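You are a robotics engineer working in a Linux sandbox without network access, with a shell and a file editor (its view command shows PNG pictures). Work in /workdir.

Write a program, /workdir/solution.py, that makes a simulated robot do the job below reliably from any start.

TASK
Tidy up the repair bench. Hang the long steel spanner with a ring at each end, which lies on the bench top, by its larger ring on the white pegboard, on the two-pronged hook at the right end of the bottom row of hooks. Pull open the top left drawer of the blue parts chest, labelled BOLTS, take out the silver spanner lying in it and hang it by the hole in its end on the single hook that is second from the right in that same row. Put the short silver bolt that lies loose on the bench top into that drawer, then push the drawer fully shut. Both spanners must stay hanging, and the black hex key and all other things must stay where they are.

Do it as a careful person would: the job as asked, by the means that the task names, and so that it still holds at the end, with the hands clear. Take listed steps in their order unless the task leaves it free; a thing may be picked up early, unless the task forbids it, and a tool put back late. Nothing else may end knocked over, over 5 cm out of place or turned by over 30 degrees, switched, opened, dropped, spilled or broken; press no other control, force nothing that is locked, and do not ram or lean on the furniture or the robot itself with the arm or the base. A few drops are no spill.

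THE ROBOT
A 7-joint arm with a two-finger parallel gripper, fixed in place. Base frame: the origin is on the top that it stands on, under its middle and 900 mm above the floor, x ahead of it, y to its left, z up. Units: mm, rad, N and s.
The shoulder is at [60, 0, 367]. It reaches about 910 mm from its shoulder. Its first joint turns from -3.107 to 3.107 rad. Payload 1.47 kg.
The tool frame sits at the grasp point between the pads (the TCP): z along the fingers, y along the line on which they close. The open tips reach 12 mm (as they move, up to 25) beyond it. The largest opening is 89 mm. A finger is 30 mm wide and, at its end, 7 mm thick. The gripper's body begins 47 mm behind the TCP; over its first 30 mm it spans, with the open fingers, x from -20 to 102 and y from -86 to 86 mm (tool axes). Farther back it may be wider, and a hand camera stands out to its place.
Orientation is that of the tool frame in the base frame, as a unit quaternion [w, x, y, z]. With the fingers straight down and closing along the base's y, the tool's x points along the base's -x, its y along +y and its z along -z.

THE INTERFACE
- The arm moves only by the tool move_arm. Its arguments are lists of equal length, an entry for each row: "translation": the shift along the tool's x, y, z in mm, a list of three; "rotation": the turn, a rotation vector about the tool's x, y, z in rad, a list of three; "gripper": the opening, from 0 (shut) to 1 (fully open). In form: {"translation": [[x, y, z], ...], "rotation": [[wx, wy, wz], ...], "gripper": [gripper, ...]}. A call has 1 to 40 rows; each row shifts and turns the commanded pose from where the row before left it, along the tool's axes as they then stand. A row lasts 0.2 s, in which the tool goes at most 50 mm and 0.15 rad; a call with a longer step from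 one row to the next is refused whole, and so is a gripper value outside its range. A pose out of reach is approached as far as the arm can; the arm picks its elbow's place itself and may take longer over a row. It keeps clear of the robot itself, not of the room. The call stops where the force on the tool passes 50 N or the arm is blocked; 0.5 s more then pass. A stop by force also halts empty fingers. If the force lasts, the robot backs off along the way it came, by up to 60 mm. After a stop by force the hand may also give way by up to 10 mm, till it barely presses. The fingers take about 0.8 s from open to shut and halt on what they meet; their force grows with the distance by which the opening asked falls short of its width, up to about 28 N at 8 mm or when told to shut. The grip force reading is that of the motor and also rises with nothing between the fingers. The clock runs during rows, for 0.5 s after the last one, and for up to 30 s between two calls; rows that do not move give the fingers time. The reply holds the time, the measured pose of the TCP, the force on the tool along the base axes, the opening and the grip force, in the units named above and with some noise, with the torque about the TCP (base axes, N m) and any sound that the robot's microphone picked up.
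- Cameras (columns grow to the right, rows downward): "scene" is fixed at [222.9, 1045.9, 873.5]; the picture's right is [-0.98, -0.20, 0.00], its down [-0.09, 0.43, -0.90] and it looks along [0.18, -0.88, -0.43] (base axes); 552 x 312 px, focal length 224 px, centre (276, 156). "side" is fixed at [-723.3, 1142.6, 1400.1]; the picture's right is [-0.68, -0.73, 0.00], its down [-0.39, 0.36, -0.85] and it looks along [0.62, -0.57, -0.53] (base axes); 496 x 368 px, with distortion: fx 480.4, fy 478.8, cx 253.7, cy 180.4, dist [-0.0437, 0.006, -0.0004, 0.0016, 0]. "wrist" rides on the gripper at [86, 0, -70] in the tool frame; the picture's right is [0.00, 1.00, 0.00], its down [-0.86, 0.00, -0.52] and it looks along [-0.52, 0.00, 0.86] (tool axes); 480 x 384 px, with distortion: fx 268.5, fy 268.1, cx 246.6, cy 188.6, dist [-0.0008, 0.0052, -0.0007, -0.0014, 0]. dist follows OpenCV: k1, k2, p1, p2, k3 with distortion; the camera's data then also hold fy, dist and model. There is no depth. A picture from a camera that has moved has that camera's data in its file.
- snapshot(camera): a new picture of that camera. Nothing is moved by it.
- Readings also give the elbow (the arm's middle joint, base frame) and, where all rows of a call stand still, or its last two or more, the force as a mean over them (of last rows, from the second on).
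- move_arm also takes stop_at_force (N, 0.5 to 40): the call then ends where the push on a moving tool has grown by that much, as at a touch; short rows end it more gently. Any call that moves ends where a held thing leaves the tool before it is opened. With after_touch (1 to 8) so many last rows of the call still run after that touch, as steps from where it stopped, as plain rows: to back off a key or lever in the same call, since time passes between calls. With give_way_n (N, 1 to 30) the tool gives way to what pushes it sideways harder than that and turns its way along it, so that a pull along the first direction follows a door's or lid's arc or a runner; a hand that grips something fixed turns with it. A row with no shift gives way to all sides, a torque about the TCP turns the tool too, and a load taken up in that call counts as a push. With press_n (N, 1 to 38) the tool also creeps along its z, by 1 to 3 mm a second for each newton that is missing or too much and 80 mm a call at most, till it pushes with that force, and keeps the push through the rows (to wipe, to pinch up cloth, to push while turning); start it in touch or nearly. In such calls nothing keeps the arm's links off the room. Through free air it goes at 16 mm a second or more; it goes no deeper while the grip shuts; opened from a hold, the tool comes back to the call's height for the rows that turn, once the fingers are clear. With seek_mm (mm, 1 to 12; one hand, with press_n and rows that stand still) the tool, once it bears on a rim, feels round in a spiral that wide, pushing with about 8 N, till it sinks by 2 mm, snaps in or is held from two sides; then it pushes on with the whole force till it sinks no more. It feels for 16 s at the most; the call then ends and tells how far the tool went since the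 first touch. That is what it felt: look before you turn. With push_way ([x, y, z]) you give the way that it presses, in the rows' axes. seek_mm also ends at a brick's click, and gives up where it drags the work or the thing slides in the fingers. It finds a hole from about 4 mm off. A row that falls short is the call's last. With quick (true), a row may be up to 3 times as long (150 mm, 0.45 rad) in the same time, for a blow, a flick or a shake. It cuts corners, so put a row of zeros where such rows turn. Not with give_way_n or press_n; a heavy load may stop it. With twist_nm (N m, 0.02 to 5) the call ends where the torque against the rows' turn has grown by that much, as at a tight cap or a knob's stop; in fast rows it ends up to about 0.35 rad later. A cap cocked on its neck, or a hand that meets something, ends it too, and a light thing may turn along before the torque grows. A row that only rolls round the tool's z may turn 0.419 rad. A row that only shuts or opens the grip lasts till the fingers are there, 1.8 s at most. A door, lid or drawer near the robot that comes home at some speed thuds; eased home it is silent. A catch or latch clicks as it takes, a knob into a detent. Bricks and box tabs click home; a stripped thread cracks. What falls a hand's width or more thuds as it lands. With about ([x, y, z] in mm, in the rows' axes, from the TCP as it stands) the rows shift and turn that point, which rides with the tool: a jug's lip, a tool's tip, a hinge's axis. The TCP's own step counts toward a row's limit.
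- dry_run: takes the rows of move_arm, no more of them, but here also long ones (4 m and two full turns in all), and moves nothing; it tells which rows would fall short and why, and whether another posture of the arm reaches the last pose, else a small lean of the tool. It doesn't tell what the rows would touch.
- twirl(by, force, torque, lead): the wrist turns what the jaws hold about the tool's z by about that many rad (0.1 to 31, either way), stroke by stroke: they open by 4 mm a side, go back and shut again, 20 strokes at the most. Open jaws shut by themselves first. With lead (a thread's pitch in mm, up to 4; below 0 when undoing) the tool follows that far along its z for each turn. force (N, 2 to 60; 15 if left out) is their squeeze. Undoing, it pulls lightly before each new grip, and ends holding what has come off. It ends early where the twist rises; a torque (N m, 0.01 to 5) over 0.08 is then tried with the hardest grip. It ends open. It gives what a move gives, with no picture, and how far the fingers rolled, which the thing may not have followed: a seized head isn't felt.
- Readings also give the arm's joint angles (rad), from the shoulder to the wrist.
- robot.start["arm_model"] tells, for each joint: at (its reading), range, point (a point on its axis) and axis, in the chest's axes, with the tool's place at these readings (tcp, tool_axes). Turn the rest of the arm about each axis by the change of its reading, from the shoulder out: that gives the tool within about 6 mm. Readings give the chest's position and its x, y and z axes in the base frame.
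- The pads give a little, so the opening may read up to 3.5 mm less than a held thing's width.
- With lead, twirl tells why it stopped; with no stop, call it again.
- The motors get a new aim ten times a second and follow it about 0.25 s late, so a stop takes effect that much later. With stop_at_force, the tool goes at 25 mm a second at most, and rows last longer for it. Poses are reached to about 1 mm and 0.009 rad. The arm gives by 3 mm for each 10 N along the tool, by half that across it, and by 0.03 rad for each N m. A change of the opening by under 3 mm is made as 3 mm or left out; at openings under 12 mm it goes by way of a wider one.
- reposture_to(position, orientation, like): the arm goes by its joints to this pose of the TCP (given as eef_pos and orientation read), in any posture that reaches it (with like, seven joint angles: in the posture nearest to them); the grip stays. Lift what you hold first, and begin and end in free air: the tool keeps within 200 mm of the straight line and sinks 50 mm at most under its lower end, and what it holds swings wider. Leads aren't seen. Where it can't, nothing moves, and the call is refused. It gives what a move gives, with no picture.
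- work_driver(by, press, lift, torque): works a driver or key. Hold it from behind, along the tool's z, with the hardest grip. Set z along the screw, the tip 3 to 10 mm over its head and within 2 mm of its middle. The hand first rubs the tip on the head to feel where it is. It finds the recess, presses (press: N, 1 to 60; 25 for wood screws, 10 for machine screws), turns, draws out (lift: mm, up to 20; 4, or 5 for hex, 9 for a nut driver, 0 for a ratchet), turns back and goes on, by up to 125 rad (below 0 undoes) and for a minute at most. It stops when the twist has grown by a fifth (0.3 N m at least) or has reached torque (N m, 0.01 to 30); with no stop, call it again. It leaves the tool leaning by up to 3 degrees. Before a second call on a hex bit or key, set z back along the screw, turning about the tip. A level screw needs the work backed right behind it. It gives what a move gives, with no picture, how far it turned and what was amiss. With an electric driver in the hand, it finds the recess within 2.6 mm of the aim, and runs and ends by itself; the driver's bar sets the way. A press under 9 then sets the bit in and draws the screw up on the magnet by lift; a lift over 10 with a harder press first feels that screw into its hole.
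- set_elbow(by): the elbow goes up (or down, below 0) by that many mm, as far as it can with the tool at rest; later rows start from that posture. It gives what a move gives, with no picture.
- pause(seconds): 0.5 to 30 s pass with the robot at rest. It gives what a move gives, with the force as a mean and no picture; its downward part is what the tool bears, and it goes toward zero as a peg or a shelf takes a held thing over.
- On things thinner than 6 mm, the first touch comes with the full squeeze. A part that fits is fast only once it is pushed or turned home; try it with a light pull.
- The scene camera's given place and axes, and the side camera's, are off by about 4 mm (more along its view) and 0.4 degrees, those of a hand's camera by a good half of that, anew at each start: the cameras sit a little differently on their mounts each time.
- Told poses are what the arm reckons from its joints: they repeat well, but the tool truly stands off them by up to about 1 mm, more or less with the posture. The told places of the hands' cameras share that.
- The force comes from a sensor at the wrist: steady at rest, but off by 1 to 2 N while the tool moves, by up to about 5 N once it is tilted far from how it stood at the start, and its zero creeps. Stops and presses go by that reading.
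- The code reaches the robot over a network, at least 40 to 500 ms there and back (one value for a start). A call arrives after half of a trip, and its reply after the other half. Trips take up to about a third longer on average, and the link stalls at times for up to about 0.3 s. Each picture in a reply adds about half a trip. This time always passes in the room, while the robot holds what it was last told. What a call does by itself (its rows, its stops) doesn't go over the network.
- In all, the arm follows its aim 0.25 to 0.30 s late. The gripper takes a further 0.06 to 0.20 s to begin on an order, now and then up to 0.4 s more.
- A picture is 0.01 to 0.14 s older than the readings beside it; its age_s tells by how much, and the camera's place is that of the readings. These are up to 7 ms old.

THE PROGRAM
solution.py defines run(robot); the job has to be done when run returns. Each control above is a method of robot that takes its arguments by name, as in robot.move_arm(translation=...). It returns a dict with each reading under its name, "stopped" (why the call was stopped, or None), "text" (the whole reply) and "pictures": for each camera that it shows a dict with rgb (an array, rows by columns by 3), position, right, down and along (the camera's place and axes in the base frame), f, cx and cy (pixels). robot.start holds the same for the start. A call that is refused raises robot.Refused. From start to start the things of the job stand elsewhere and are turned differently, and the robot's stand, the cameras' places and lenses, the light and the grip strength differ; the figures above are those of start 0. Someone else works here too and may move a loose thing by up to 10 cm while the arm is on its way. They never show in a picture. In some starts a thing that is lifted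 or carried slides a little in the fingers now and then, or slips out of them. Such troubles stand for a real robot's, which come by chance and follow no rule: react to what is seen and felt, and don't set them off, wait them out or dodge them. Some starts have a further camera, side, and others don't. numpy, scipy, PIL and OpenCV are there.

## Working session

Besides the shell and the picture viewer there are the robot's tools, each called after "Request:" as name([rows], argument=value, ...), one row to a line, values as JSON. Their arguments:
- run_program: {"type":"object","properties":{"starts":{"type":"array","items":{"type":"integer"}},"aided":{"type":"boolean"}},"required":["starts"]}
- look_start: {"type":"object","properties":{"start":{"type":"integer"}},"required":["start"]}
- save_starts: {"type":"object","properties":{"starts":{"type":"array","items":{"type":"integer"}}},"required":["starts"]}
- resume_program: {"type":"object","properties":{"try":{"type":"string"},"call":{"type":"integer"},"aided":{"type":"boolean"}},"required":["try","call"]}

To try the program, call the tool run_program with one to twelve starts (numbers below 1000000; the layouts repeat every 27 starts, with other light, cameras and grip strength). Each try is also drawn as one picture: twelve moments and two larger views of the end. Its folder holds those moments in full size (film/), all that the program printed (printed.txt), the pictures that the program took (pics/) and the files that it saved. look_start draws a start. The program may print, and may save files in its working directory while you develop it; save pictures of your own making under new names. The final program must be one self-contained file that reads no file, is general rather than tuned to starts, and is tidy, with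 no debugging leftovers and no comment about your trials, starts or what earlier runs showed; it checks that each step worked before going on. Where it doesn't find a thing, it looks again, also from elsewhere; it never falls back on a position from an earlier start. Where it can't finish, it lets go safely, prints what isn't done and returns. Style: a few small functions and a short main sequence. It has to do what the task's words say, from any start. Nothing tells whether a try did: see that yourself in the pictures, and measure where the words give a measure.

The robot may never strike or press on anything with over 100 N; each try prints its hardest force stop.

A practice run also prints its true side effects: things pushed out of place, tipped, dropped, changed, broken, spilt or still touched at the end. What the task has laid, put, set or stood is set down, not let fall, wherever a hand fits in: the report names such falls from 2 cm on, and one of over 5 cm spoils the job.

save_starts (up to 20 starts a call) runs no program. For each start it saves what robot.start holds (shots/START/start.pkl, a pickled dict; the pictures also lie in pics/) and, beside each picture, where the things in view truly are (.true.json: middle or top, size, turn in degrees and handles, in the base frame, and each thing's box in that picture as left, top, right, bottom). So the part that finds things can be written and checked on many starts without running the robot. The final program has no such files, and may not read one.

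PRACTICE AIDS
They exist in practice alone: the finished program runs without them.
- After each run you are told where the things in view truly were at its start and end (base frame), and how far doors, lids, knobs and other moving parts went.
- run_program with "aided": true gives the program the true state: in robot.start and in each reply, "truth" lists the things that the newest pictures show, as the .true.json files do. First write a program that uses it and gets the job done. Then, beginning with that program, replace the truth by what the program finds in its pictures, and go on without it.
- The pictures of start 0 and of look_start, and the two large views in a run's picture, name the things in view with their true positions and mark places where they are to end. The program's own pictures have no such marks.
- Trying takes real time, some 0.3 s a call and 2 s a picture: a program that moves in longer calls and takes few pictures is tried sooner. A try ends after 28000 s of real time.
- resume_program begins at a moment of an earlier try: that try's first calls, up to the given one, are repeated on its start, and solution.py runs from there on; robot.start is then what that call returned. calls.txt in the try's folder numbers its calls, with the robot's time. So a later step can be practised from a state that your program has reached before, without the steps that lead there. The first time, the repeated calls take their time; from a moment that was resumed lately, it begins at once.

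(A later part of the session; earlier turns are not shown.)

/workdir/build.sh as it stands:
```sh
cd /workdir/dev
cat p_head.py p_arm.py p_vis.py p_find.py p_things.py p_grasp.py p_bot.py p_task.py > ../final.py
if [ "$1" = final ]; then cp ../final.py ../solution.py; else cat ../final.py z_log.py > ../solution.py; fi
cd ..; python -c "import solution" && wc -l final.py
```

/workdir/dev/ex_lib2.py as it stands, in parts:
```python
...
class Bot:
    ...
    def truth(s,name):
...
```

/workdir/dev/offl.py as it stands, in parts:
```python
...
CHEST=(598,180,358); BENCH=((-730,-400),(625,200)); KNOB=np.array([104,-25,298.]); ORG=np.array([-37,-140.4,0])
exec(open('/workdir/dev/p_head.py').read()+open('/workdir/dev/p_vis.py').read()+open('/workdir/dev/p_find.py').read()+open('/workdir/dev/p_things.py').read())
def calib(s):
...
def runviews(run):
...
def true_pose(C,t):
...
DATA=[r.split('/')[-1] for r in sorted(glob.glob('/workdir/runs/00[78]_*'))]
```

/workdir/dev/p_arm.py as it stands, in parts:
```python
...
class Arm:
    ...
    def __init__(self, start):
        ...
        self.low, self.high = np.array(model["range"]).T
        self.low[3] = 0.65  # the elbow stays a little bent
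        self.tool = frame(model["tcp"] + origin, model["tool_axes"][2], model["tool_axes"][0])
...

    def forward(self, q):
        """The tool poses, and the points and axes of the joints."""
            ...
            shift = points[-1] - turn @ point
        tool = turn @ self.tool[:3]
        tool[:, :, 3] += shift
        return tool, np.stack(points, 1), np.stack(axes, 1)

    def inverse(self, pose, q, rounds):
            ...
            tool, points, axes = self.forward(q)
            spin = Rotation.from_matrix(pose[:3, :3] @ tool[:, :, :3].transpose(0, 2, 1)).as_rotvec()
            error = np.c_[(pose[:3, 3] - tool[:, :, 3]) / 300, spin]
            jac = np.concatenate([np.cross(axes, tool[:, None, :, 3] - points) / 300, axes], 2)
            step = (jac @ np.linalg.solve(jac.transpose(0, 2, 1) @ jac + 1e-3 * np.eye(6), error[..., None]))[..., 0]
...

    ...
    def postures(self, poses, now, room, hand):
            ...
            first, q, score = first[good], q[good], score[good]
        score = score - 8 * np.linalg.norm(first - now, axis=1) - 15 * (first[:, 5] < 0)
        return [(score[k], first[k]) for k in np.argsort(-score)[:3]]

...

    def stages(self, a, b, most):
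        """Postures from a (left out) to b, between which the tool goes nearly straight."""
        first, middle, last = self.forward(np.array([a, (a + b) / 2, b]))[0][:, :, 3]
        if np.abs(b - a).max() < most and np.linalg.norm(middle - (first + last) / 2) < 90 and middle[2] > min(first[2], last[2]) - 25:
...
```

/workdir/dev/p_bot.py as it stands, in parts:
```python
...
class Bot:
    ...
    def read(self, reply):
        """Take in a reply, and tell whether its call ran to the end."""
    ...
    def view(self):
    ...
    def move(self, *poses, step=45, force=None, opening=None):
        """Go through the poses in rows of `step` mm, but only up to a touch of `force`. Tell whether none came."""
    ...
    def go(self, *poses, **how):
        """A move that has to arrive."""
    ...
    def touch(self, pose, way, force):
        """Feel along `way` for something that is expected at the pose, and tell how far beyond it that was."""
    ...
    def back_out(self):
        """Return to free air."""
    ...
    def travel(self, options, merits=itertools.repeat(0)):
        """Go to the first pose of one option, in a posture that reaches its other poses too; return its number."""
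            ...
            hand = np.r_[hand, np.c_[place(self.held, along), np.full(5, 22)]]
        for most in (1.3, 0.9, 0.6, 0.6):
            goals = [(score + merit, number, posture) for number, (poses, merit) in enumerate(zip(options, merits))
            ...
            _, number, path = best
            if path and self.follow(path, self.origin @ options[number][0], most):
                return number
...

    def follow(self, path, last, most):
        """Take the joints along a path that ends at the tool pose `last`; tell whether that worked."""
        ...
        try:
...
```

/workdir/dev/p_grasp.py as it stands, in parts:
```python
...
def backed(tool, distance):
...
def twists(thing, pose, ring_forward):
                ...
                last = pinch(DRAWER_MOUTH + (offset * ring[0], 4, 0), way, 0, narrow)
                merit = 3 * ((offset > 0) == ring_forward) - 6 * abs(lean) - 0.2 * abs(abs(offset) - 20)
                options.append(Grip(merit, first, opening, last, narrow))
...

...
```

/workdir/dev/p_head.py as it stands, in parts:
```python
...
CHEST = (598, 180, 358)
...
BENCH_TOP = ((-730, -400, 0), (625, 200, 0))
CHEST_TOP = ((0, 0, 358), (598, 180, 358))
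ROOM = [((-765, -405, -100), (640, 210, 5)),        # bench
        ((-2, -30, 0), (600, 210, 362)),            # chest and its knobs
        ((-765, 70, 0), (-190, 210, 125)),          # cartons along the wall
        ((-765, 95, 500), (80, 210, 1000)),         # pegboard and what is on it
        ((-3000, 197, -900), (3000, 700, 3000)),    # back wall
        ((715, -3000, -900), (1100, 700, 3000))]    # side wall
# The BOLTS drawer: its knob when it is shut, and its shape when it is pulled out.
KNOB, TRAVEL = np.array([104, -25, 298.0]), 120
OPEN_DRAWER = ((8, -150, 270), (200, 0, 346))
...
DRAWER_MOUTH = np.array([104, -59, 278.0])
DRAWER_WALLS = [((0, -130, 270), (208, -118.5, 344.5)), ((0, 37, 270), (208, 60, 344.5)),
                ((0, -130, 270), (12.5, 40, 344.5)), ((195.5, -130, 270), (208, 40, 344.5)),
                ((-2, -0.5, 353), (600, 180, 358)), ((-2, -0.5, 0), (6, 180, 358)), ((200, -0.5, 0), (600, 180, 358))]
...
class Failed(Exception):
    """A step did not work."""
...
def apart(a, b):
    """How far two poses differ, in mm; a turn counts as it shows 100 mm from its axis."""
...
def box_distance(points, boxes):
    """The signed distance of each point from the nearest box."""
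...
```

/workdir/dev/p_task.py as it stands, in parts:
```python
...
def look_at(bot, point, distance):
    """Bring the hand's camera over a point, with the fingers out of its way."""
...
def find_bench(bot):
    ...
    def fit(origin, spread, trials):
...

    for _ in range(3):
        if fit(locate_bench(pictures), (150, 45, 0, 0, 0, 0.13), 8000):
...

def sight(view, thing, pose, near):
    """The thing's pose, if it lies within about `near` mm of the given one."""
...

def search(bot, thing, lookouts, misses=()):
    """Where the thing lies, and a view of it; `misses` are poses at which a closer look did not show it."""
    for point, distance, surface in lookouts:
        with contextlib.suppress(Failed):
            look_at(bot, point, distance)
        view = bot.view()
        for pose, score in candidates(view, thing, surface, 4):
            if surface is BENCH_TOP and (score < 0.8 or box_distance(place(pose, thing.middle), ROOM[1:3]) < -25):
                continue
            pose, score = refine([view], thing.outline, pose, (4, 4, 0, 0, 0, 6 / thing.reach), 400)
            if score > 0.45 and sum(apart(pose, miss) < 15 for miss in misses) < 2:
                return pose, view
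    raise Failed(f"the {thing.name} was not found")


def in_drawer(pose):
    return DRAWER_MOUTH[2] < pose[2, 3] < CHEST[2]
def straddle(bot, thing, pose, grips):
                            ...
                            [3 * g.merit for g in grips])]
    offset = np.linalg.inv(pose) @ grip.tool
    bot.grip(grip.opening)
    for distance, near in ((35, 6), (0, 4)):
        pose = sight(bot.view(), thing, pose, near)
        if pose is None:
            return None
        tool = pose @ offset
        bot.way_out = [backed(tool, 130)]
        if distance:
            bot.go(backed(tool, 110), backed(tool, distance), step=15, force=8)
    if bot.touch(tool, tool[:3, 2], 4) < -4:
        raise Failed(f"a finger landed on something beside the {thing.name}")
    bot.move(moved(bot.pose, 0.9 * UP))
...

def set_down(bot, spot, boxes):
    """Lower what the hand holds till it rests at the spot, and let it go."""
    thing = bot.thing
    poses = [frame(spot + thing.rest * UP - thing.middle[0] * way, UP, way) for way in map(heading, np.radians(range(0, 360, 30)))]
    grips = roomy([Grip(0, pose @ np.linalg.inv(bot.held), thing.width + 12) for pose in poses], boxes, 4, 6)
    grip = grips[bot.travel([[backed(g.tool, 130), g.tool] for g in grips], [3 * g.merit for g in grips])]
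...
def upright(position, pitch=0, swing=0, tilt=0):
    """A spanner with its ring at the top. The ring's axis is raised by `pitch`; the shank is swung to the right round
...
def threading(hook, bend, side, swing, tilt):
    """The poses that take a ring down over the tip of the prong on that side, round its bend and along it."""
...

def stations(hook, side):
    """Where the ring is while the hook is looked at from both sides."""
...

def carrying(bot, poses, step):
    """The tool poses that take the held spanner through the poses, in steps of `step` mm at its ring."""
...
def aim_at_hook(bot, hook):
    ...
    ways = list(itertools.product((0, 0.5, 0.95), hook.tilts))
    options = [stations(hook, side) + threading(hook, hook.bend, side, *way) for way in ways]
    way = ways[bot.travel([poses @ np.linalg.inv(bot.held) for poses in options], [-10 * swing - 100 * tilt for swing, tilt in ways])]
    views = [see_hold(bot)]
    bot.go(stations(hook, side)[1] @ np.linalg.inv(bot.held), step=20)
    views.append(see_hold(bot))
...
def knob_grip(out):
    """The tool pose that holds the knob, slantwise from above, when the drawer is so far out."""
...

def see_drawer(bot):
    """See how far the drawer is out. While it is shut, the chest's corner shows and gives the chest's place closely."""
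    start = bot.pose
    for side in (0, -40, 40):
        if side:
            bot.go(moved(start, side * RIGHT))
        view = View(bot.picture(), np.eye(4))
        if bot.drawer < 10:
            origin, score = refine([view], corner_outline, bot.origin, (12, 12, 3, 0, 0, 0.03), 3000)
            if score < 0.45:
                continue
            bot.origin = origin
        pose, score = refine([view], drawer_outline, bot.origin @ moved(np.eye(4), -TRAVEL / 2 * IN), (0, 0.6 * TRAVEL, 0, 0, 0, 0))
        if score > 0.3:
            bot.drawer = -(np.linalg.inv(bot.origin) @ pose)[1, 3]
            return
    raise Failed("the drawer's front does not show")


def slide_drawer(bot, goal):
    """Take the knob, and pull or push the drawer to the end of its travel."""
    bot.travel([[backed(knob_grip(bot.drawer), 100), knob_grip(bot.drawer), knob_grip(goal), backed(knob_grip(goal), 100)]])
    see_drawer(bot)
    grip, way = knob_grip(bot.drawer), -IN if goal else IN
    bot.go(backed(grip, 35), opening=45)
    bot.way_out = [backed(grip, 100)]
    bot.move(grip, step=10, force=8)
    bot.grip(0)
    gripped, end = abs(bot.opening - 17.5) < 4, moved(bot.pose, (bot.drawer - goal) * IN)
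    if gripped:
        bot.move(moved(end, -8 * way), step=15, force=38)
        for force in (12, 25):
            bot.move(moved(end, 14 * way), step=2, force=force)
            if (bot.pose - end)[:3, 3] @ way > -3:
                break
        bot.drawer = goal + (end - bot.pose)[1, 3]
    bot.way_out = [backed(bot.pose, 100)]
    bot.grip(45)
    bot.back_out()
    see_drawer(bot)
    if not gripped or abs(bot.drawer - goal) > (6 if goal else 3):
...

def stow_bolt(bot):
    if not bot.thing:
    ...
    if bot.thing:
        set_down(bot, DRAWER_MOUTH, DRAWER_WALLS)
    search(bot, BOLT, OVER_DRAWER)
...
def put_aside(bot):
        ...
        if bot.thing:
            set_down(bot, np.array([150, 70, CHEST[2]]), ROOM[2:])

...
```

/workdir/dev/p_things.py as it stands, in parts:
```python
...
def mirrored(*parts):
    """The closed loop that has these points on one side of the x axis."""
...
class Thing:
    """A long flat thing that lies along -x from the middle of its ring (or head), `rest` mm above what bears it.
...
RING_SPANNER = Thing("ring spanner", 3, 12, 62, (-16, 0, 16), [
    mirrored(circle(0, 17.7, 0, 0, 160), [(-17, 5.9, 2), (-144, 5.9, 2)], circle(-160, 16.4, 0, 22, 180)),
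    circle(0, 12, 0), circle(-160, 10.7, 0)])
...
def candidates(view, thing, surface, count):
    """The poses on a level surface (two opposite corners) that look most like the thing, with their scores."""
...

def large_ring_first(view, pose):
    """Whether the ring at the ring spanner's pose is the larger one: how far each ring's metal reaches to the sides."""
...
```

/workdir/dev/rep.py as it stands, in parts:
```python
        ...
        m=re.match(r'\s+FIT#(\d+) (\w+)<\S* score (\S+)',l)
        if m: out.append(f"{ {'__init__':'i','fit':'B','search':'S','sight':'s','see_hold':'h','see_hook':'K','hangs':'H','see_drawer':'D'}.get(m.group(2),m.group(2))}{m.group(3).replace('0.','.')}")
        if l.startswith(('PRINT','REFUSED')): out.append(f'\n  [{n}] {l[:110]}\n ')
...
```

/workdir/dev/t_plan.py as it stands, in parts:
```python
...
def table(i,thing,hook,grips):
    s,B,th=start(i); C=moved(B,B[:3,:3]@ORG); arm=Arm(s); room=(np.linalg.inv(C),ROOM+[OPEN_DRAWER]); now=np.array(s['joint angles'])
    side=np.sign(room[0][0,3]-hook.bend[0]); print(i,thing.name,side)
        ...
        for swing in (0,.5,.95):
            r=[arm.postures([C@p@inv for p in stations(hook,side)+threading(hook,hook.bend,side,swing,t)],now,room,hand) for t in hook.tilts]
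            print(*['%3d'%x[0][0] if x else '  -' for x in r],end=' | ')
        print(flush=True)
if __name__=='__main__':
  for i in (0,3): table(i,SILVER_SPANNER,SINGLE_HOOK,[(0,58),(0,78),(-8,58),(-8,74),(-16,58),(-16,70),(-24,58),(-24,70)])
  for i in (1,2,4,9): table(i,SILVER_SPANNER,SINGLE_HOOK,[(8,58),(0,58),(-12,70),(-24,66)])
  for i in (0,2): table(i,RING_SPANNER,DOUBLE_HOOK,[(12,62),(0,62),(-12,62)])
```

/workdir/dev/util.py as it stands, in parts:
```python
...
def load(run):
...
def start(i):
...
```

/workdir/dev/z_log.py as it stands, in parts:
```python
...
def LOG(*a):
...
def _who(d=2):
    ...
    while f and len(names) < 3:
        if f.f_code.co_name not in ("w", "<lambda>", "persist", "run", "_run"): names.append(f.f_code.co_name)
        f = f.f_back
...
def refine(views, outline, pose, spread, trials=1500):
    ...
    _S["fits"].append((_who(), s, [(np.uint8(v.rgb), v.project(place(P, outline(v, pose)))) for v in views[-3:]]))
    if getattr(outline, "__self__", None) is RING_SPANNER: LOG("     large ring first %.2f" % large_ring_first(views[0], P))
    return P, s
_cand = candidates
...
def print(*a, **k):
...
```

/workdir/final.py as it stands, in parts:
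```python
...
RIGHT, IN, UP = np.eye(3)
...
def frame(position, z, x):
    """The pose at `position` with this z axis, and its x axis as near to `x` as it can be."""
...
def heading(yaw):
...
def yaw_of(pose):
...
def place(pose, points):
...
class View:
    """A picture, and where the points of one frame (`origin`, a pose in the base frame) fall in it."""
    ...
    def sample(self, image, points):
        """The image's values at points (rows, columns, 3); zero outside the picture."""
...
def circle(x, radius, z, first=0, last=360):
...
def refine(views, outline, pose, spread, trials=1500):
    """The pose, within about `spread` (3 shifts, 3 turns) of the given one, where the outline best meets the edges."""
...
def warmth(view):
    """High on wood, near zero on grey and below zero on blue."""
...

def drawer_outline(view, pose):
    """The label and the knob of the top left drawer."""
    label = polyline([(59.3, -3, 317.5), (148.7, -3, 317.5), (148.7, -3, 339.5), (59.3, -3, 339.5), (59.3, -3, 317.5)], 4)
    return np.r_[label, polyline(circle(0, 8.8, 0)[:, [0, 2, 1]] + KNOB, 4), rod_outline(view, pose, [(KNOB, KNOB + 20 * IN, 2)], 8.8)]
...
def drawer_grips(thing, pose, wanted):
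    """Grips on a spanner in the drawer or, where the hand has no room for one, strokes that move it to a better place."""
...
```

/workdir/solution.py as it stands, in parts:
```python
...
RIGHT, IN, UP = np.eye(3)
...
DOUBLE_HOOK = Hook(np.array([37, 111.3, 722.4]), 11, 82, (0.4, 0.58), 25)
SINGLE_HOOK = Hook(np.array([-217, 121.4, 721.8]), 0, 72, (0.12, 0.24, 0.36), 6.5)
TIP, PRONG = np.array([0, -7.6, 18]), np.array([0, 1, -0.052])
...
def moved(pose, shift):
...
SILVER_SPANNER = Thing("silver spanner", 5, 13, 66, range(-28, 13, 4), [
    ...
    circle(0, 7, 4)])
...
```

View /workdir/v/a.png

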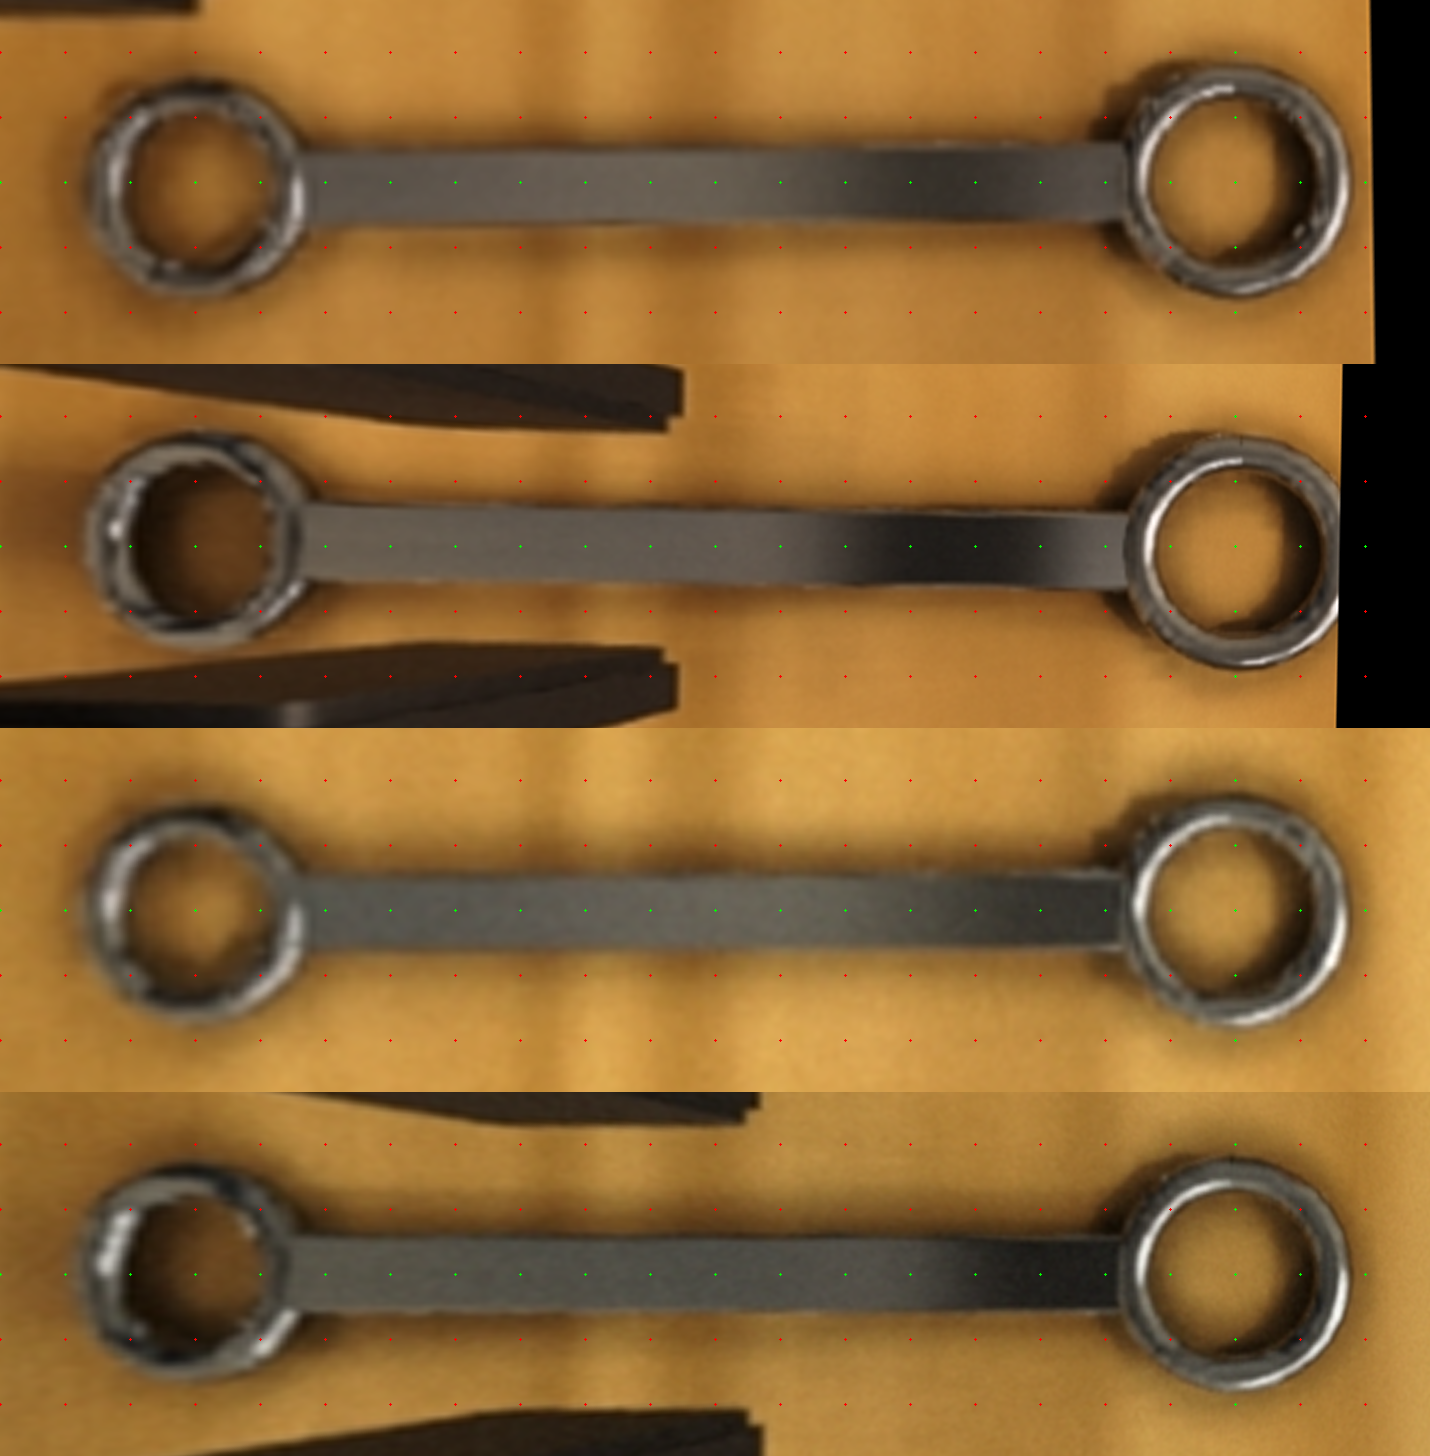

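```bash
cd /workdir && cat > dev/t_flip.py <<'E'
exec(open('/workdir/dev/offl.py').read())
RING_SPANNER = Thing("ring spanner", 3, 12, 62, (-16, 0, 16), [
    mirrored(circle(0, 18, 0, 0, 160), [(-17, 5.8, 2), (-144, 5.8, 2)], circle(-160, 17, 0, 22, 180)),
    circle(0, 12, 0), circle(-160, 11, 0)])
TOP=((-730,-400,0),(625,200,0))
def ok(P,T,off): return abs((np.degrees(yaw_of(P)-yaw_of(T))-off+180)%360-180)<90
def L2(view,pose,r0=15.5,r1=19.6,a=50):
    A,R=np.meshgrid(np.radians(np.r_[90-a:90+a+1:5,270-a:270+a+1:5]),np.arange(r0,r1,.5))
    return view.sample(np.abs(warmth(view)),place(pose,np.dstack([R*np.cos(A),R*np.sin(A),0*A]))).mean()
res=[]
for run in DATA:
    C,V,th=runviews(run); print(run[4:],end='')
    for tag,thing,name,surf,off in (('survey',RING_SPANNER,'19 mm ring spanner',TOP,-90),('ring',RING_SPANNER,'19 mm ring spanner',((-100,-320,0),(50,-80,0)),-90)):
        v=V[tag]; T=true_pose(C,v.truth.get(name,th.get(name)))
        P=candidates(v,thing,surf,4)[0][0]; good=ok(P,T,off); F=frame(2*thing.middle,UP,-RIGHT)
        if not good: P=P@F
        sp=[4,4,0,0,0,6/thing.reach]
        r=[refine([v],thing.outline,Q,sp,400) for Q in (P,P@F)]
        row=[r[0][1]-r[1][1]]+[L2(v,r[1][0],*k)-L2(v,r[0][0],*k) for k in ((15.5,19.6,15),(15.5,19.6,50),(16.5,18.6,50))]+[large_ring_first(v,r[0][0])-large_ring_first(v,r[1][0])]
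        print(' |',tag[:2],'+' if good else 'X',f'{r[0][1]:.2f}',*[f'{x:.3f}' for x in row],end=''); res.append(row)
    print()
res=np.array(res); print(res[::2].mean(0)/res[::2].std(0),res[1::2].mean(0)/res[1::2].std(0))
E
python dev/t_flip.py | tail -8
```

```text
start18 | su + 0.68 0.017 0.094 0.082 0.085 0.372 | ri + 0.70 0.009 0.132 0.123 0.154 0.521
start19 | su + 0.66 0.017 0.071 0.071 0.079 0.442 | ri + 0.70 0.038 0.087 0.087 0.112 0.327
start21 | su + 0.64 0.051 0.063 0.066 0.072 0.438 | ri + 0.70 0.007 0.108 0.107 0.129 0.422
start22 | su + 0.65 0.032 0.089 0.076 0.084 0.607 | ri + 0.72 0.025 0.108 0.102 0.135 0.434
start23 | su + 0.65 0.014 0.097 0.088 0.093 0.417 | ri + 0.71 0.027 0.132 0.129 0.163 0.501
start24 | su + 0.65 0.025 0.075 0.071 0.078 0.535 | ri + 0.69 0.041 0.115 0.110 0.135 0.438
start26 | su + 0.67 0.011 0.086 0.073 0.075 0.538 | ri + 0.74 0.046 0.115 0.114 0.146 0.444
[1.31 4.07 7.39 7.94 4.3 ] [ 1.81  9.59 10.54 12.16  7.87]
```

```bash
cd /workdir && python - <<'E'
import re
p='dev/p_task.py'; s=open(p).read()
old=s[s.index("def stations("):s.index("def carrying(")]
new='''def stations(hook, side, swing):
    """The poses from which the hook is looked at, on both sides of the ring."""
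    middle = upright(hook.bend + TIP - 55 * IN, 0, side * swing)
    return [middle @ moved(np.eye(4), (15, way * (50 + hook.spread), 0)) for way in (side, -side)]


'''
s=s.replace(old,new); open(p,'w').write(s)
p='dev/t_plan.py'; s=open(p).read()
s=s.replace("stations(hook,side)","stations(hook,side,swing)").replace("now=np.array(s['joint angles'])","now=np.array(s['joint angles']); arm.low[5]=float(sys.argv[1])")
s=s[:s.index("if __name__")]+'''if __name__=='__main__':
  for i in (0,3): table(i,SILVER_SPANNER,SINGLE_HOOK,[(0,66),(-8,66),(-16,58),(-24,58)])
  for i in (1,2,4,9): table(i,SILVER_SPANNER,SINGLE_HOOK,[(12,58),(-16,66)])
  for i in (0,1,2,4): table(i,RING_SPANNER,DOUBLE_HOOK,[(0,62),(-12,62)])
'''
open(p,'w').write(s)
E
sh build.sh; (python dev/t_plan.py 0.2 > /tmp/a.txt &  python dev/t_plan.py -1.6 > /tmp/b.txt; wait); paste /tmp/a.txt /tmp/b.txt | cut -c1-130; python -c "
import solution as s,pickle,numpy as np
st=pickle.load(open('shots/0/start.pkl','rb')); print(st['arm_model']['range']); print(np.round(s.stations(s.SINGLE_HOOK,1,0),1)[:,:3,3],np.round(s.stations(s.SINGLE_HOOK,1,.95),1)[:,:3,3])"
```

```text
1069 final.py
0 silver spanner 1.0	0 silver spanner 1.0
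   0 66:   -   -   - |   -   -   - |   -   -   - | 	   0 66:   -   -   - |   -   -   - |   -   -   - | 
   -8 66:   -   -   - |   -   -   - |   -   -  12 | 	   -8 66:   -   -   - |   -   -   - |   -   -  12 | 
   -16 58:   -   -   - |   -   -  19 |   - -13  13 | 	   -16 58:   -   -   - |   -   -  19 |   - -13  13 | 
   -24 58:   -   -   - |   -  15  34 | -19  15  15 | 	   -24 58:   -   -   - |   -  15  34 | -19  15  15 | 
3 silver spanner 1.0	3 silver spanner 1.0
   0 66:   -   -   - |   -   -   - |   -   -   - | 	   0 66:   -   -   - |   -   -   - |   -   -   - | 
   -8 66:   -   -   - |   -   - -22 |   -   -  12 | 	   -8 66:   -   -   - |   -   - -22 |   -   -  12 | 
   -16 58:   -   -   - |   -   -  35 |   -  -3  13 | 	   -16 58:   -   -   - |   -   -  35 |   -  -3  13 | 
   -24 58:   -   -   - |   -  34  34 |  -7  16  16 | 	   -24 58:   -   -   - |   -  33  34 |  -7  16  16 | 
1 silver spanner -1.0	1 silver spanner -1.0
   12 58:   0  11  14 |  -5   2   2 |   - -16 -18 | 	   12 58:   1  14  17 |  -5   2   1 |   - -16 -19 | 
   -16 66: -10  -1   5 |   -   -   - |   -   -   - | 	   -16 66:  20  24  27 |   -   -   - |   -   -   - | 
2 silver spanner -1.0	2 silver spanner -1.0
   12 58:   5  22  34 |   0  12  22 |   -  -7  -2 | 	   12 58:   5  22  34 |   0  12  22 |   -  -7  -2 | 
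   -16 66:  47  50  48 |  30  29  24 |  12   8   2 | 	   -16 66:  50  50  50 |  46  46  45 |  17  19  19 | 
4 silver spanner -1.0	4 silver spanner -1.0
   12 58:   0  13  25 |  -7   3  13 |   - -16 -10 | 	   12 58:   0  13  25 |  -7   3  13 |   - -16 -11 | 
   -16 66:   4   0  12 |  -3 -18  -4 | -18 -24 -26 | 	   -16 66:  29  38  37 |  16  13   5 | -19 -24 -26 | 
9 silver spanner -1.0	9 silver spanner -1.0
   12 58:   2  15  27 |  -5   6  16 |   - -13  -8 | 	   12 58:   2  15  27 |  -5   6  16 |   - -13  -8 | 
   -16 66:  22  23  26 |  21  23  24 |   6   9  10 | 	   -16 66:  23  27  28 |  29  20  28 |   7  10   8 | 
0 ring spanner 1.0	0 ring spanner 1.0
   0 62:  32  32 |  35  35 |  36  38 | 	   0 62:  32  32 |  35  35 |  36  38 | 
   -12 62:  32  32 |  36  36 |  39  38 | 	   -12 62:  32  32 |  36  36 |  39  38 | 
1 ring spanner -1.0	1 ring spanner -1.0
   0 62:  51  51 |  48  48 |  22  15 | 	   0 62:  51  51 |  48  48 |  21  22 | 
   -12 62:  51  51 |  48  47 |   1  -1 | 	   -12 62:  51  51 |  48  48 |  21  17 | 
2 ring spanner -1.0	2 ring spanner -1.0
   0 62:   -  10 |  44  49 |  23  25 | 	   0 62:   -  10 |  44  49 |  23  25 | 
   -12 62:  -3  53 |  50  50 |  33  31 | 	   -12 62:  -3  53 |  50  50 |  33  31 | 
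4 ring spanner -1.0	4 ring spanner -1.0
   0 62:  46  47 |  44  42 |  18  20 | 	   0 62:  47  47 |  44  44 |  18  20 | 
   -12 62:  46  47 |  35  32 |  12   3 | 	   -12 62:  47  47 |  44  44 |  25  24 | 
[[-3.05433, 3.05433], [-2.02458, 2.05949], [-3.05433, 3.05433], [-0.05236, 3.15905], [-3.05433, 3.05433], [-1.65806, 3.10669], [-3.05433, 3.05433]]
[[-267.    58.8  754.8]
 [-167.    58.8  754.8]] [[-258.3   58.8  707.9]
 [-200.1   58.8  789.2]]
```

```bash
cd /workdir && cat > dev/t_dr3.py <<'E'
import pickle,sys
sys.path.insert(0,'/workdir/dev'); sys.path.insert(0,'/workdir')
from util import start
exec(open('/workdir/final.py').read())
np.set_printoptions(precision=1,suppress=True,linewidth=160)
lab=lambda v,p: drawer_outline(v,p)[:58]; knob=lambda v,p: drawer_outline(v,p)[58:]
for run in ('010_start1','010_start0','009_start0'):
    S=pickle.load(open(f'/workdir/runs/{run}/log.pkl','rb')); s,B,th=start(int(run.split('start')[1])); C=moved(B,B[:3,:3]@np.array([-37,-140.4,0]))
    V=[v for v in S['views'] if 'see_drawer' in v[1]][:2]; D=np.linalg.inv(C)@V[-1][2]; print(run,'origin err',D[:3,3],np.degrees(yaw_of(D)).round(2))
    for k,(n,who,_,tool,lens,r) in enumerate(V):
        p=dict(r['pictures']['wrist']); p['position']=p['position']+tool[:3,:3]@lens; v=View(p,C); out=[]
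        for o,dz in ((lab,0),(knob,0))+(((lab,-90),(knob,-90),(lab,-180)) if k==0 else ()):
            P,s=refine([v],o,moved(np.eye(4),-120*k*IN+dz*UP),(4,8,4,0,0,0)); out.append(f'{P[:3,3]+120*k*IN-dz*UP} {s:.2f}')
        print('  ',*out)
E
python dev/t_dr3.py
```

```text
010_start1 origin err [-0.3 -0.1  1. ] -0.64
   [-2.9 10.4 -5.2] 0.30 [-0.7  7.6 -3.2] 0.66 [-0.3 -2.   1.2] 0.61 [-0.5 -0.8  1.1] 0.75 [-0.4 -0.3  0. ] 0.66
   [-1.5  9.6 -3.7] 0.27 [-0.2  2.5 -0.9] 0.61
010_start0 origin err [ 0.4 -0.5  1.1] -0.21
   [-0.5 -0.1 -0.5] 0.54 [-0.6  5.3 -1.9] 0.72 [ 0.2 -1.2  0.8] 0.72 [-0.   3.5 -2.4] 0.81 [ 0.7 -0.7  1.1] 0.77
   [-1.9  7.5 -2.6] 0.41 [-0.8  4.9 -1.8] 0.68
009_start0 origin err [ 0.3 -0.6  1. ] -0.18
   [-0.7 -0.2 -0.6] 0.56 [-0.8  3.6 -1.4] 0.75 [-0.  -0.5  0.2] 0.72 [ 0.2 -0.3  0.9] 0.81 [ 0.5 -0.9  1.3] 0.76
   [-1.4  7.4 -2.4] 0.41 [-0.9  6.3 -2.4] 0.66
```

```bash
cd /workdir && python - <<'E'
def sub(p,old,new,cnt=1):
    s=open(p).read(); assert s.count(old)>=1,(p,old); open(p,'w').write(s.replace(old,new))
def block(p,a,b,new):
    s=open(p).read(); i=s.index(a); j=s.index(b,i) if b else len(s); open(p,'w').write(s[:i]+new+s[j:])
H,A,T,G,B,K='dev/p_head.py dev/p_arm.py dev/p_things.py dev/p_grasp.py dev/p_bot.py dev/p_task.py'.split()
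sub(H,"CHEST_TOP = ((0, 0, 358), (598, 180, 358))","CHEST_TOP = ((-25, -25, 358), (598, 195, 358))")
sub(A,"        self.low[3] = 0.65  # the elbow stays a little bent","        self.low[[3, 5]] = 0.65, 0.2  # the elbow and the wrist stay a little bent")
sub(A," - 15 * (first[:, 5] < 0)","")
sub(A,"""        tool = turn @ self.tool[:3]
        tool[:, :, 3] += shift
""","""        tool = np.tile(np.eye(4), (len(q), 1, 1))
        tool[:, :3, :3], tool[:, :3, 3] = turn @ self.tool[:3, :3], turn @ self.tool[:3, 3] + shift
""")
sub(A,"tool[:, :, :3].transpose","tool[:, :3, :3].transpose")
sub(A,"tool[:, :, 3]","tool[:, :3, 3]")
sub(A,"tool[:, None, :, 3]","tool[:, None, :3, 3]")
sub(A,"[0][:, :, 3]","[0][:, :3, 3]")
block(A,"    def stages(",None,'''    def stages(self, a, b):
        """Postures from a (left out) to b, between which the tool goes nearly straight."""
        first, middle, last = self.forward(np.array([a, (a + b) / 2, b]))[0][:, :3, 3]
        bulge, sag = np.linalg.norm(middle - (first + last) / 2), min(first[2], last[2]) - middle[2]
        if np.abs(b - a).max() < 1 and bulge < 90 and sag < 25:
            return [b]
        return self.stages(a, (a + b) / 2) + self.stages((a + b) / 2, b)
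''')
sub(B,"for most in (1.3, 0.9, 0.6, 0.6):","for _ in range(3):")
sub(B,"self.follow(path, self.origin @ options[number][0], most)","self.follow(path, self.origin @ options[number][0])")
block(B,"    def follow(",None,'''    def follow(self, path, last):
        """Take the joints along a path that ends at the tool pose `last`; tell whether that worked."""
        stages = [q for a, b in zip(path, path[1:]) for q in self.arm.stages(a, b)]
        for posture in stages:
            tools = self.arm.forward(np.linspace(self.joints, posture, 6)[1:])[0]
            if posture is stages[-1]:
                tools[-1] = last
            turn = np.roll(Rotation.from_matrix(tools[-1, :3, :3]).as_quat(), 1)
            try:
                self.read(self.robot.reposture_to(position=tools[-1, :3, 3].tolist(), orientation=turn.tolist(),
                                                  like=posture.tolist()))
            except self.robot.Refused:
                self.move(*np.linalg.inv(self.origin) @ tools, step=25)
            if apart(self.tool, tools[-1]) > 8:
                return False
        return True
''')
block(T,"    mirrored(circle(0, 17.7","SILVER_SPANNER",'''    mirrored(circle(0, 18, 0, 0, 160), [(-17, 5.8, 2), (-144, 5.8, 2)], circle(-160, 17, 0, 22, 180)),
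    circle(0, 12, 0), circle(-160, 11, 0)])
''')
block(T,"def large_ring_first",None,'''def fit_thing(view, thing, pose, near):
    """The pose, within about `near` mm of the given one, where the thing fits the picture best, and its score."""
    return refine([view], thing.outline, pose, (near, near, 0, 0, 0, min(0.3, 1.5 * near / thing.reach)), 600)


def either_way(view, thing, pose, near):
    """The fits of the thing both ways round, the likelier first. The larger ring hides more colour at its rim."""
    fits = [fit_thing(view, thing, start, near) for start in (pose, pose @ frame(2 * thing.middle, UP, -RIGHT))]
    if thing is not RING_SPANNER:
        return sorted(fits, key=lambda fit: -fit[1])
    rim = np.array([mirrored(circle(0, radius, 0, 40, 140)) for radius in [17.5]])
    return sorted(fits, key=lambda fit: view.sample(np.abs(warmth(view)), place(fit[0], rim)).mean())
''')
sub(T,"np.array([mirrored(circle(0, radius, 0, 40, 140)) for radius in [17.5]])","mirrored(circle(0, 17.5, 0, 40, 140))[None]")
sub(G,"merit = 3 * ((offset > 0)","merit = 8 * ((offset > 0)")
block(K,"def sight(","def in_drawer",'''def search(bot, thing, lookouts, misses=()):
    """Where the thing lies, and a view of it; `misses` are poses at which a closer look did not show it."""
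    for point, distance, surface in lookouts:
        with contextlib.suppress(Failed):
            look_at(bot, point, distance)
        view = bot.view()
        for rough, likeness in candidates(view, thing, surface, 4):
            if surface is BENCH_TOP and (likeness < 0.8 or box_distance(place(rough, thing.middle), ROOM[1:3]) < -25):
                continue
            for pose, score in either_way(view, thing, rough, 4):
                if score - 0.15 * sum(apart(pose, miss) < 15 for miss in misses) > 0.45:
                    return pose, view
    raise Failed(f"the {thing.name} was not found")


''')
block(K,"    offset = np.linalg.inv(pose) @ grip.tool","    if bot.touch(tool, tool[:3, 2], 4) < -4",'''    offset = np.linalg.inv(pose) @ grip.tool
    seen, score = either_way(bot.view(), thing, pose, 6)[0]
    if score < 0.5 or seen[:3, 0] @ pose[:3, 0] < 0:
        return None
    bot.way_out = [backed(seen @ offset, 130)]
    bot.grip(grip.opening)
    bot.go(backed(seen @ offset, 110), backed(seen @ offset, 35), step=15, force=8)
    seen, score = fit_thing(bot.view(), thing, seen, 4)
    if score < 0.45:
        return None
    tool = seen @ offset
''')
sub(K,"def set_down(bot, spot, boxes):","def set_down(bot, spot, yaws, boxes):")
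sub(K,"map(heading, np.radians(range(0, 360, 30)))]\n    grips","map(heading, np.radians(yaws))]\n    grips")
sub(K,"set_down(bot, DRAWER_MOUTH, DRAWER_WALLS)","set_down(bot, DRAWER_MOUTH, range(0, 360, 30), DRAWER_WALLS)")
sub(K,"set_down(bot, np.array([150, 70, CHEST[2]]), ROOM[2:])","set_down(bot, np.array([170, 60, CHEST[2]]), (-20, 0, 20, 160, 180, 200), ROOM[2:])")
sub(K,"""    options = [stations(hook, side) + threading(hook, hook.bend, side, *way) for way in ways]""","""    options = [stations(hook, side, way[0]) + threading(hook, hook.bend, side, *way) for way in ways]""")
sub(K,"bot.go(stations(hook, side)[1]","bot.go(stations(hook, side, way[0])[1]")
block(K,"def see_drawer(","def stow_bolt",'''def see_drawer(bot):
    """See how far the drawer is out. While it is shut, the chest's corner shows and gives the chest's place closely."""
    start = bot.pose
    for side, near in ((0, 20), (-40, 20), (40, 20), (0, TRAVEL)):
        bot.go(moved(start, side * RIGHT), opening=89)
        picture = bot.picture()
        if bot.drawer < 10:
            origin, score = refine([View(picture, np.eye(4))], corner_outline, bot.origin, (12, 12, 3, 0, 0, 0.03), 3000)
            if score < 0.45:
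                continue
            bot.origin = origin
        pose, score = refine([View(picture, bot.origin)], drawer_outline, moved(np.eye(4), -bot.drawer * IN), (3, near, 0, 0, 0, 0))
        if score > 0.3 and -4 < -pose[1, 3] < TRAVEL + 8:
            bot.drawer = -pose[1, 3]
            return
    raise Failed("the drawer's front does not show")


def slide_drawer(bot, goal):
    """Take the knob, and pull or push the drawer to the end of its travel."""
    bot.travel([[backed(knob_grip(bot.drawer), 100), knob_grip(bot.drawer), knob_grip(goal), backed(knob_grip(goal), 100)]])
    see_drawer(bot)
    grip, way = knob_grip(bot.drawer), -IN if goal else IN
    bot.go(backed(grip, 35), opening=45)
    bot.way_out = [backed(grip, 100)]
    bot.move(grip, step=10, force=8)
    bot.grip(0)
    end, home = moved(bot.pose, (bot.drawer - goal) * IN), False
    for beyond, step, force in ((-8, 15, 38), (14, 2, 12), (14, 2, 25)):
        if abs(bot.opening - KNOB_WIDTH) < 4 and not home:
            stopped = not bot.move(moved(end, beyond * way), step=step, force=force)
            bot.drawer = goal + (end - bot.pose)[1, 3]
            home = stopped and (bot.pose - end)[:3, 3] @ way > -4
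    bot.way_out = [backed(bot.pose, 100)]
    bot.grip(45)
    bot.back_out()
    see_drawer(bot)
    if not home or abs(bot.drawer - goal) > 5:
        raise Failed(f"the drawer is {bot.drawer:.0f} mm out")


''')
sub(H,"KNOB, TRAVEL = np.array([104, -25, 298.0]), 120","KNOB, KNOB_WIDTH, TRAVEL = np.array([104, -25, 298.0]), 17.6, 120")
sub('dev/z_log.py','''    if getattr(outline, "__self__", None) is RING_SPANNER: LOG("     large ring first %.2f" % large_ring_first(views[0], P))\n''','')
sub('dev/z_log.py','''("w", "<lambda>", "persist", "run", "_run")''','''("w", "<lambda>", "persist", "run", "_run", "<listcomp>", "picture", "view", "fit_thing", "either_way")''')
sub('dev/rep.py',"'sight':'s'","'straddle':'s'")
E
sed -n '/def inverse/,/return q/p' dev/p_arm.py; sh build.sh; cat dev/t_grasp3.py | head -30
```

```text
    def inverse(self, pose, q, rounds):
        """Postures near q that reach the pose, and which of them do."""
        for _ in range(rounds):
            tool, points, axes = self.forward(q)
            spin = Rotation.from_matrix(pose[:3, :3] @ tool[:, :3, :3].transpose(0, 2, 1)).as_rotvec()
            error = np.c_[(pose[:3, 3] - tool[:, :3, 3]) / 300, spin]
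            jac = np.concatenate([np.cross(axes, tool[:, None, :3, 3] - points) / 300, axes], 2)
            step = (jac @ np.linalg.solve(jac.transpose(0, 2, 1) @ jac + 1e-3 * np.eye(6), error[..., None]))[..., 0]
            q = np.clip(q + step / np.maximum(1, np.abs(step).max(1, keepdims=True) / 0.4), self.low + 0.03, self.high - 0.03)
        return q, np.abs(error).max(1) < 0.003
1074 final.py
exec(open('/workdir/dev/offl.py').read()+open('/workdir/dev/p_grasp.py').read())
th=SILVER_SPANNER
for yaw in range(0,360,15):
    row=''
    for n in range(-104,24,6):
        a=np.radians(yaw); way=heading(a); m=np.array([104,n,283]); P=frame(m+76.4*way,UP,way)
        X=place(P,th.loops[0])
        if X[:,1].min()<-118.5 or X[:,1].max()>37: row+=' '; continue
        if drawer_grips(th,P): row+='g'; continue
        O=twists(th,P)+rakes(th,P); G=roomy(O,DRAWER_WALLS,4.5,1)
        if not G: row+='2' if roomy(O,DRAWER_WALLS,2,1) else '.'; continue
        row+='r' if G[0][2]==24 else 't'
    print('%3d'%yaw,row)
    if yaw>=180: break
```

```bash
cd /workdir && python - <<'E'
def sub(p,old,new,cnt=1):
    s=open(p).read(); assert s.count(old)>=1,(p,old); open(p,'w').write(s.replace(old,new))
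K='dev/p_task.py'
sub(K,"(14, 2, 12), (14, 2, 25)):","(14, 2, 12), (14, 2, 25), (14, 2, 38)):")
sub(K,"@ way > -4\n","@ way > -3\n")
sub('dev/p_vis.py' if 'def drawer_outline' in open('dev/p_vis.py').read() else 'dev/p_find.py',"[(59.3, -3, 317.5), (148.7, -3, 317.5), (148.7, -3, 339.5), (59.3, -3, 339.5), (59.3, -3, 317.5)]","[(59.3, -2, 317), (148.7, -2, 317), (148.7, -2, 339), (59.3, -2, 339), (59.3, -2, 317)]")
E
sh build.sh; cat > dev/t_g4.py <<'E'
exec(open('/workdir/final.py').read())
th=SILVER_SPANNER
def show(G): return ' '.join(f"[{g.merit:.0f} lean {np.degrees(np.arcsin(g.tool[2,0])):.0f} op {g.opening}"+(f" along {-place(np.linalg.inv(P),place(g.tool,(0,0,24)))[0]:.0f}]" if g.last is None else f" end {g.last[:2,3].round()}]") for g in G)
for u,n,yaw in ((104,-65,180),(104,-65,0),(104,-57,47),(104,-57,133),(104,-57,-47),(104,-57,-133),(104,-52,52),(104,-52,128)):
    way=heading(np.radians(yaw)); P=frame(np.array([u,n,283])-th.middle[0]*way,UP,way)
    print(u,n,yaw,show(drawer_grips(th,P,-.42)))
E
python dev/t_g4.py
```

```text
1074 final.py
104 -65 180 [14 lean 4 op 88 end [112. -55.]] [6 lean 4 op 88 end [ 96. -55.]]
104 -65 0 [14 lean 4 op 88 end [ 96. -55.]] [6 lean 4 op 88 end [112. -55.]]
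104 -57 47 [14 lean 24 op 26 along 49] [14 lean 24 op 26 along 53] [13 lean 20 op 26 along 54]
104 -57 133 [14 lean 24 op 26 along 49] [14 lean 24 op 26 along 53] [13 lean 20 op 26 along 54]
104 -57 -47 [11 lean 20 op 26 along 46] [11 lean 16 op 26 along 52] [10 lean 20 op 26 along 42]
104 -57 -133 [11 lean 20 op 26 along 46] [11 lean 16 op 26 along 52] [10 lean 20 op 26 along 42]
104 -52 52 [15 lean 24 op 26 along 57] [15 lean 24 op 26 along 53] [15 lean 24 op 26 along 61]
104 -52 128 [15 lean 24 op 26 along 57] [15 lean 24 op 26 along 53] [15 lean 24 op 26 along 61]
```

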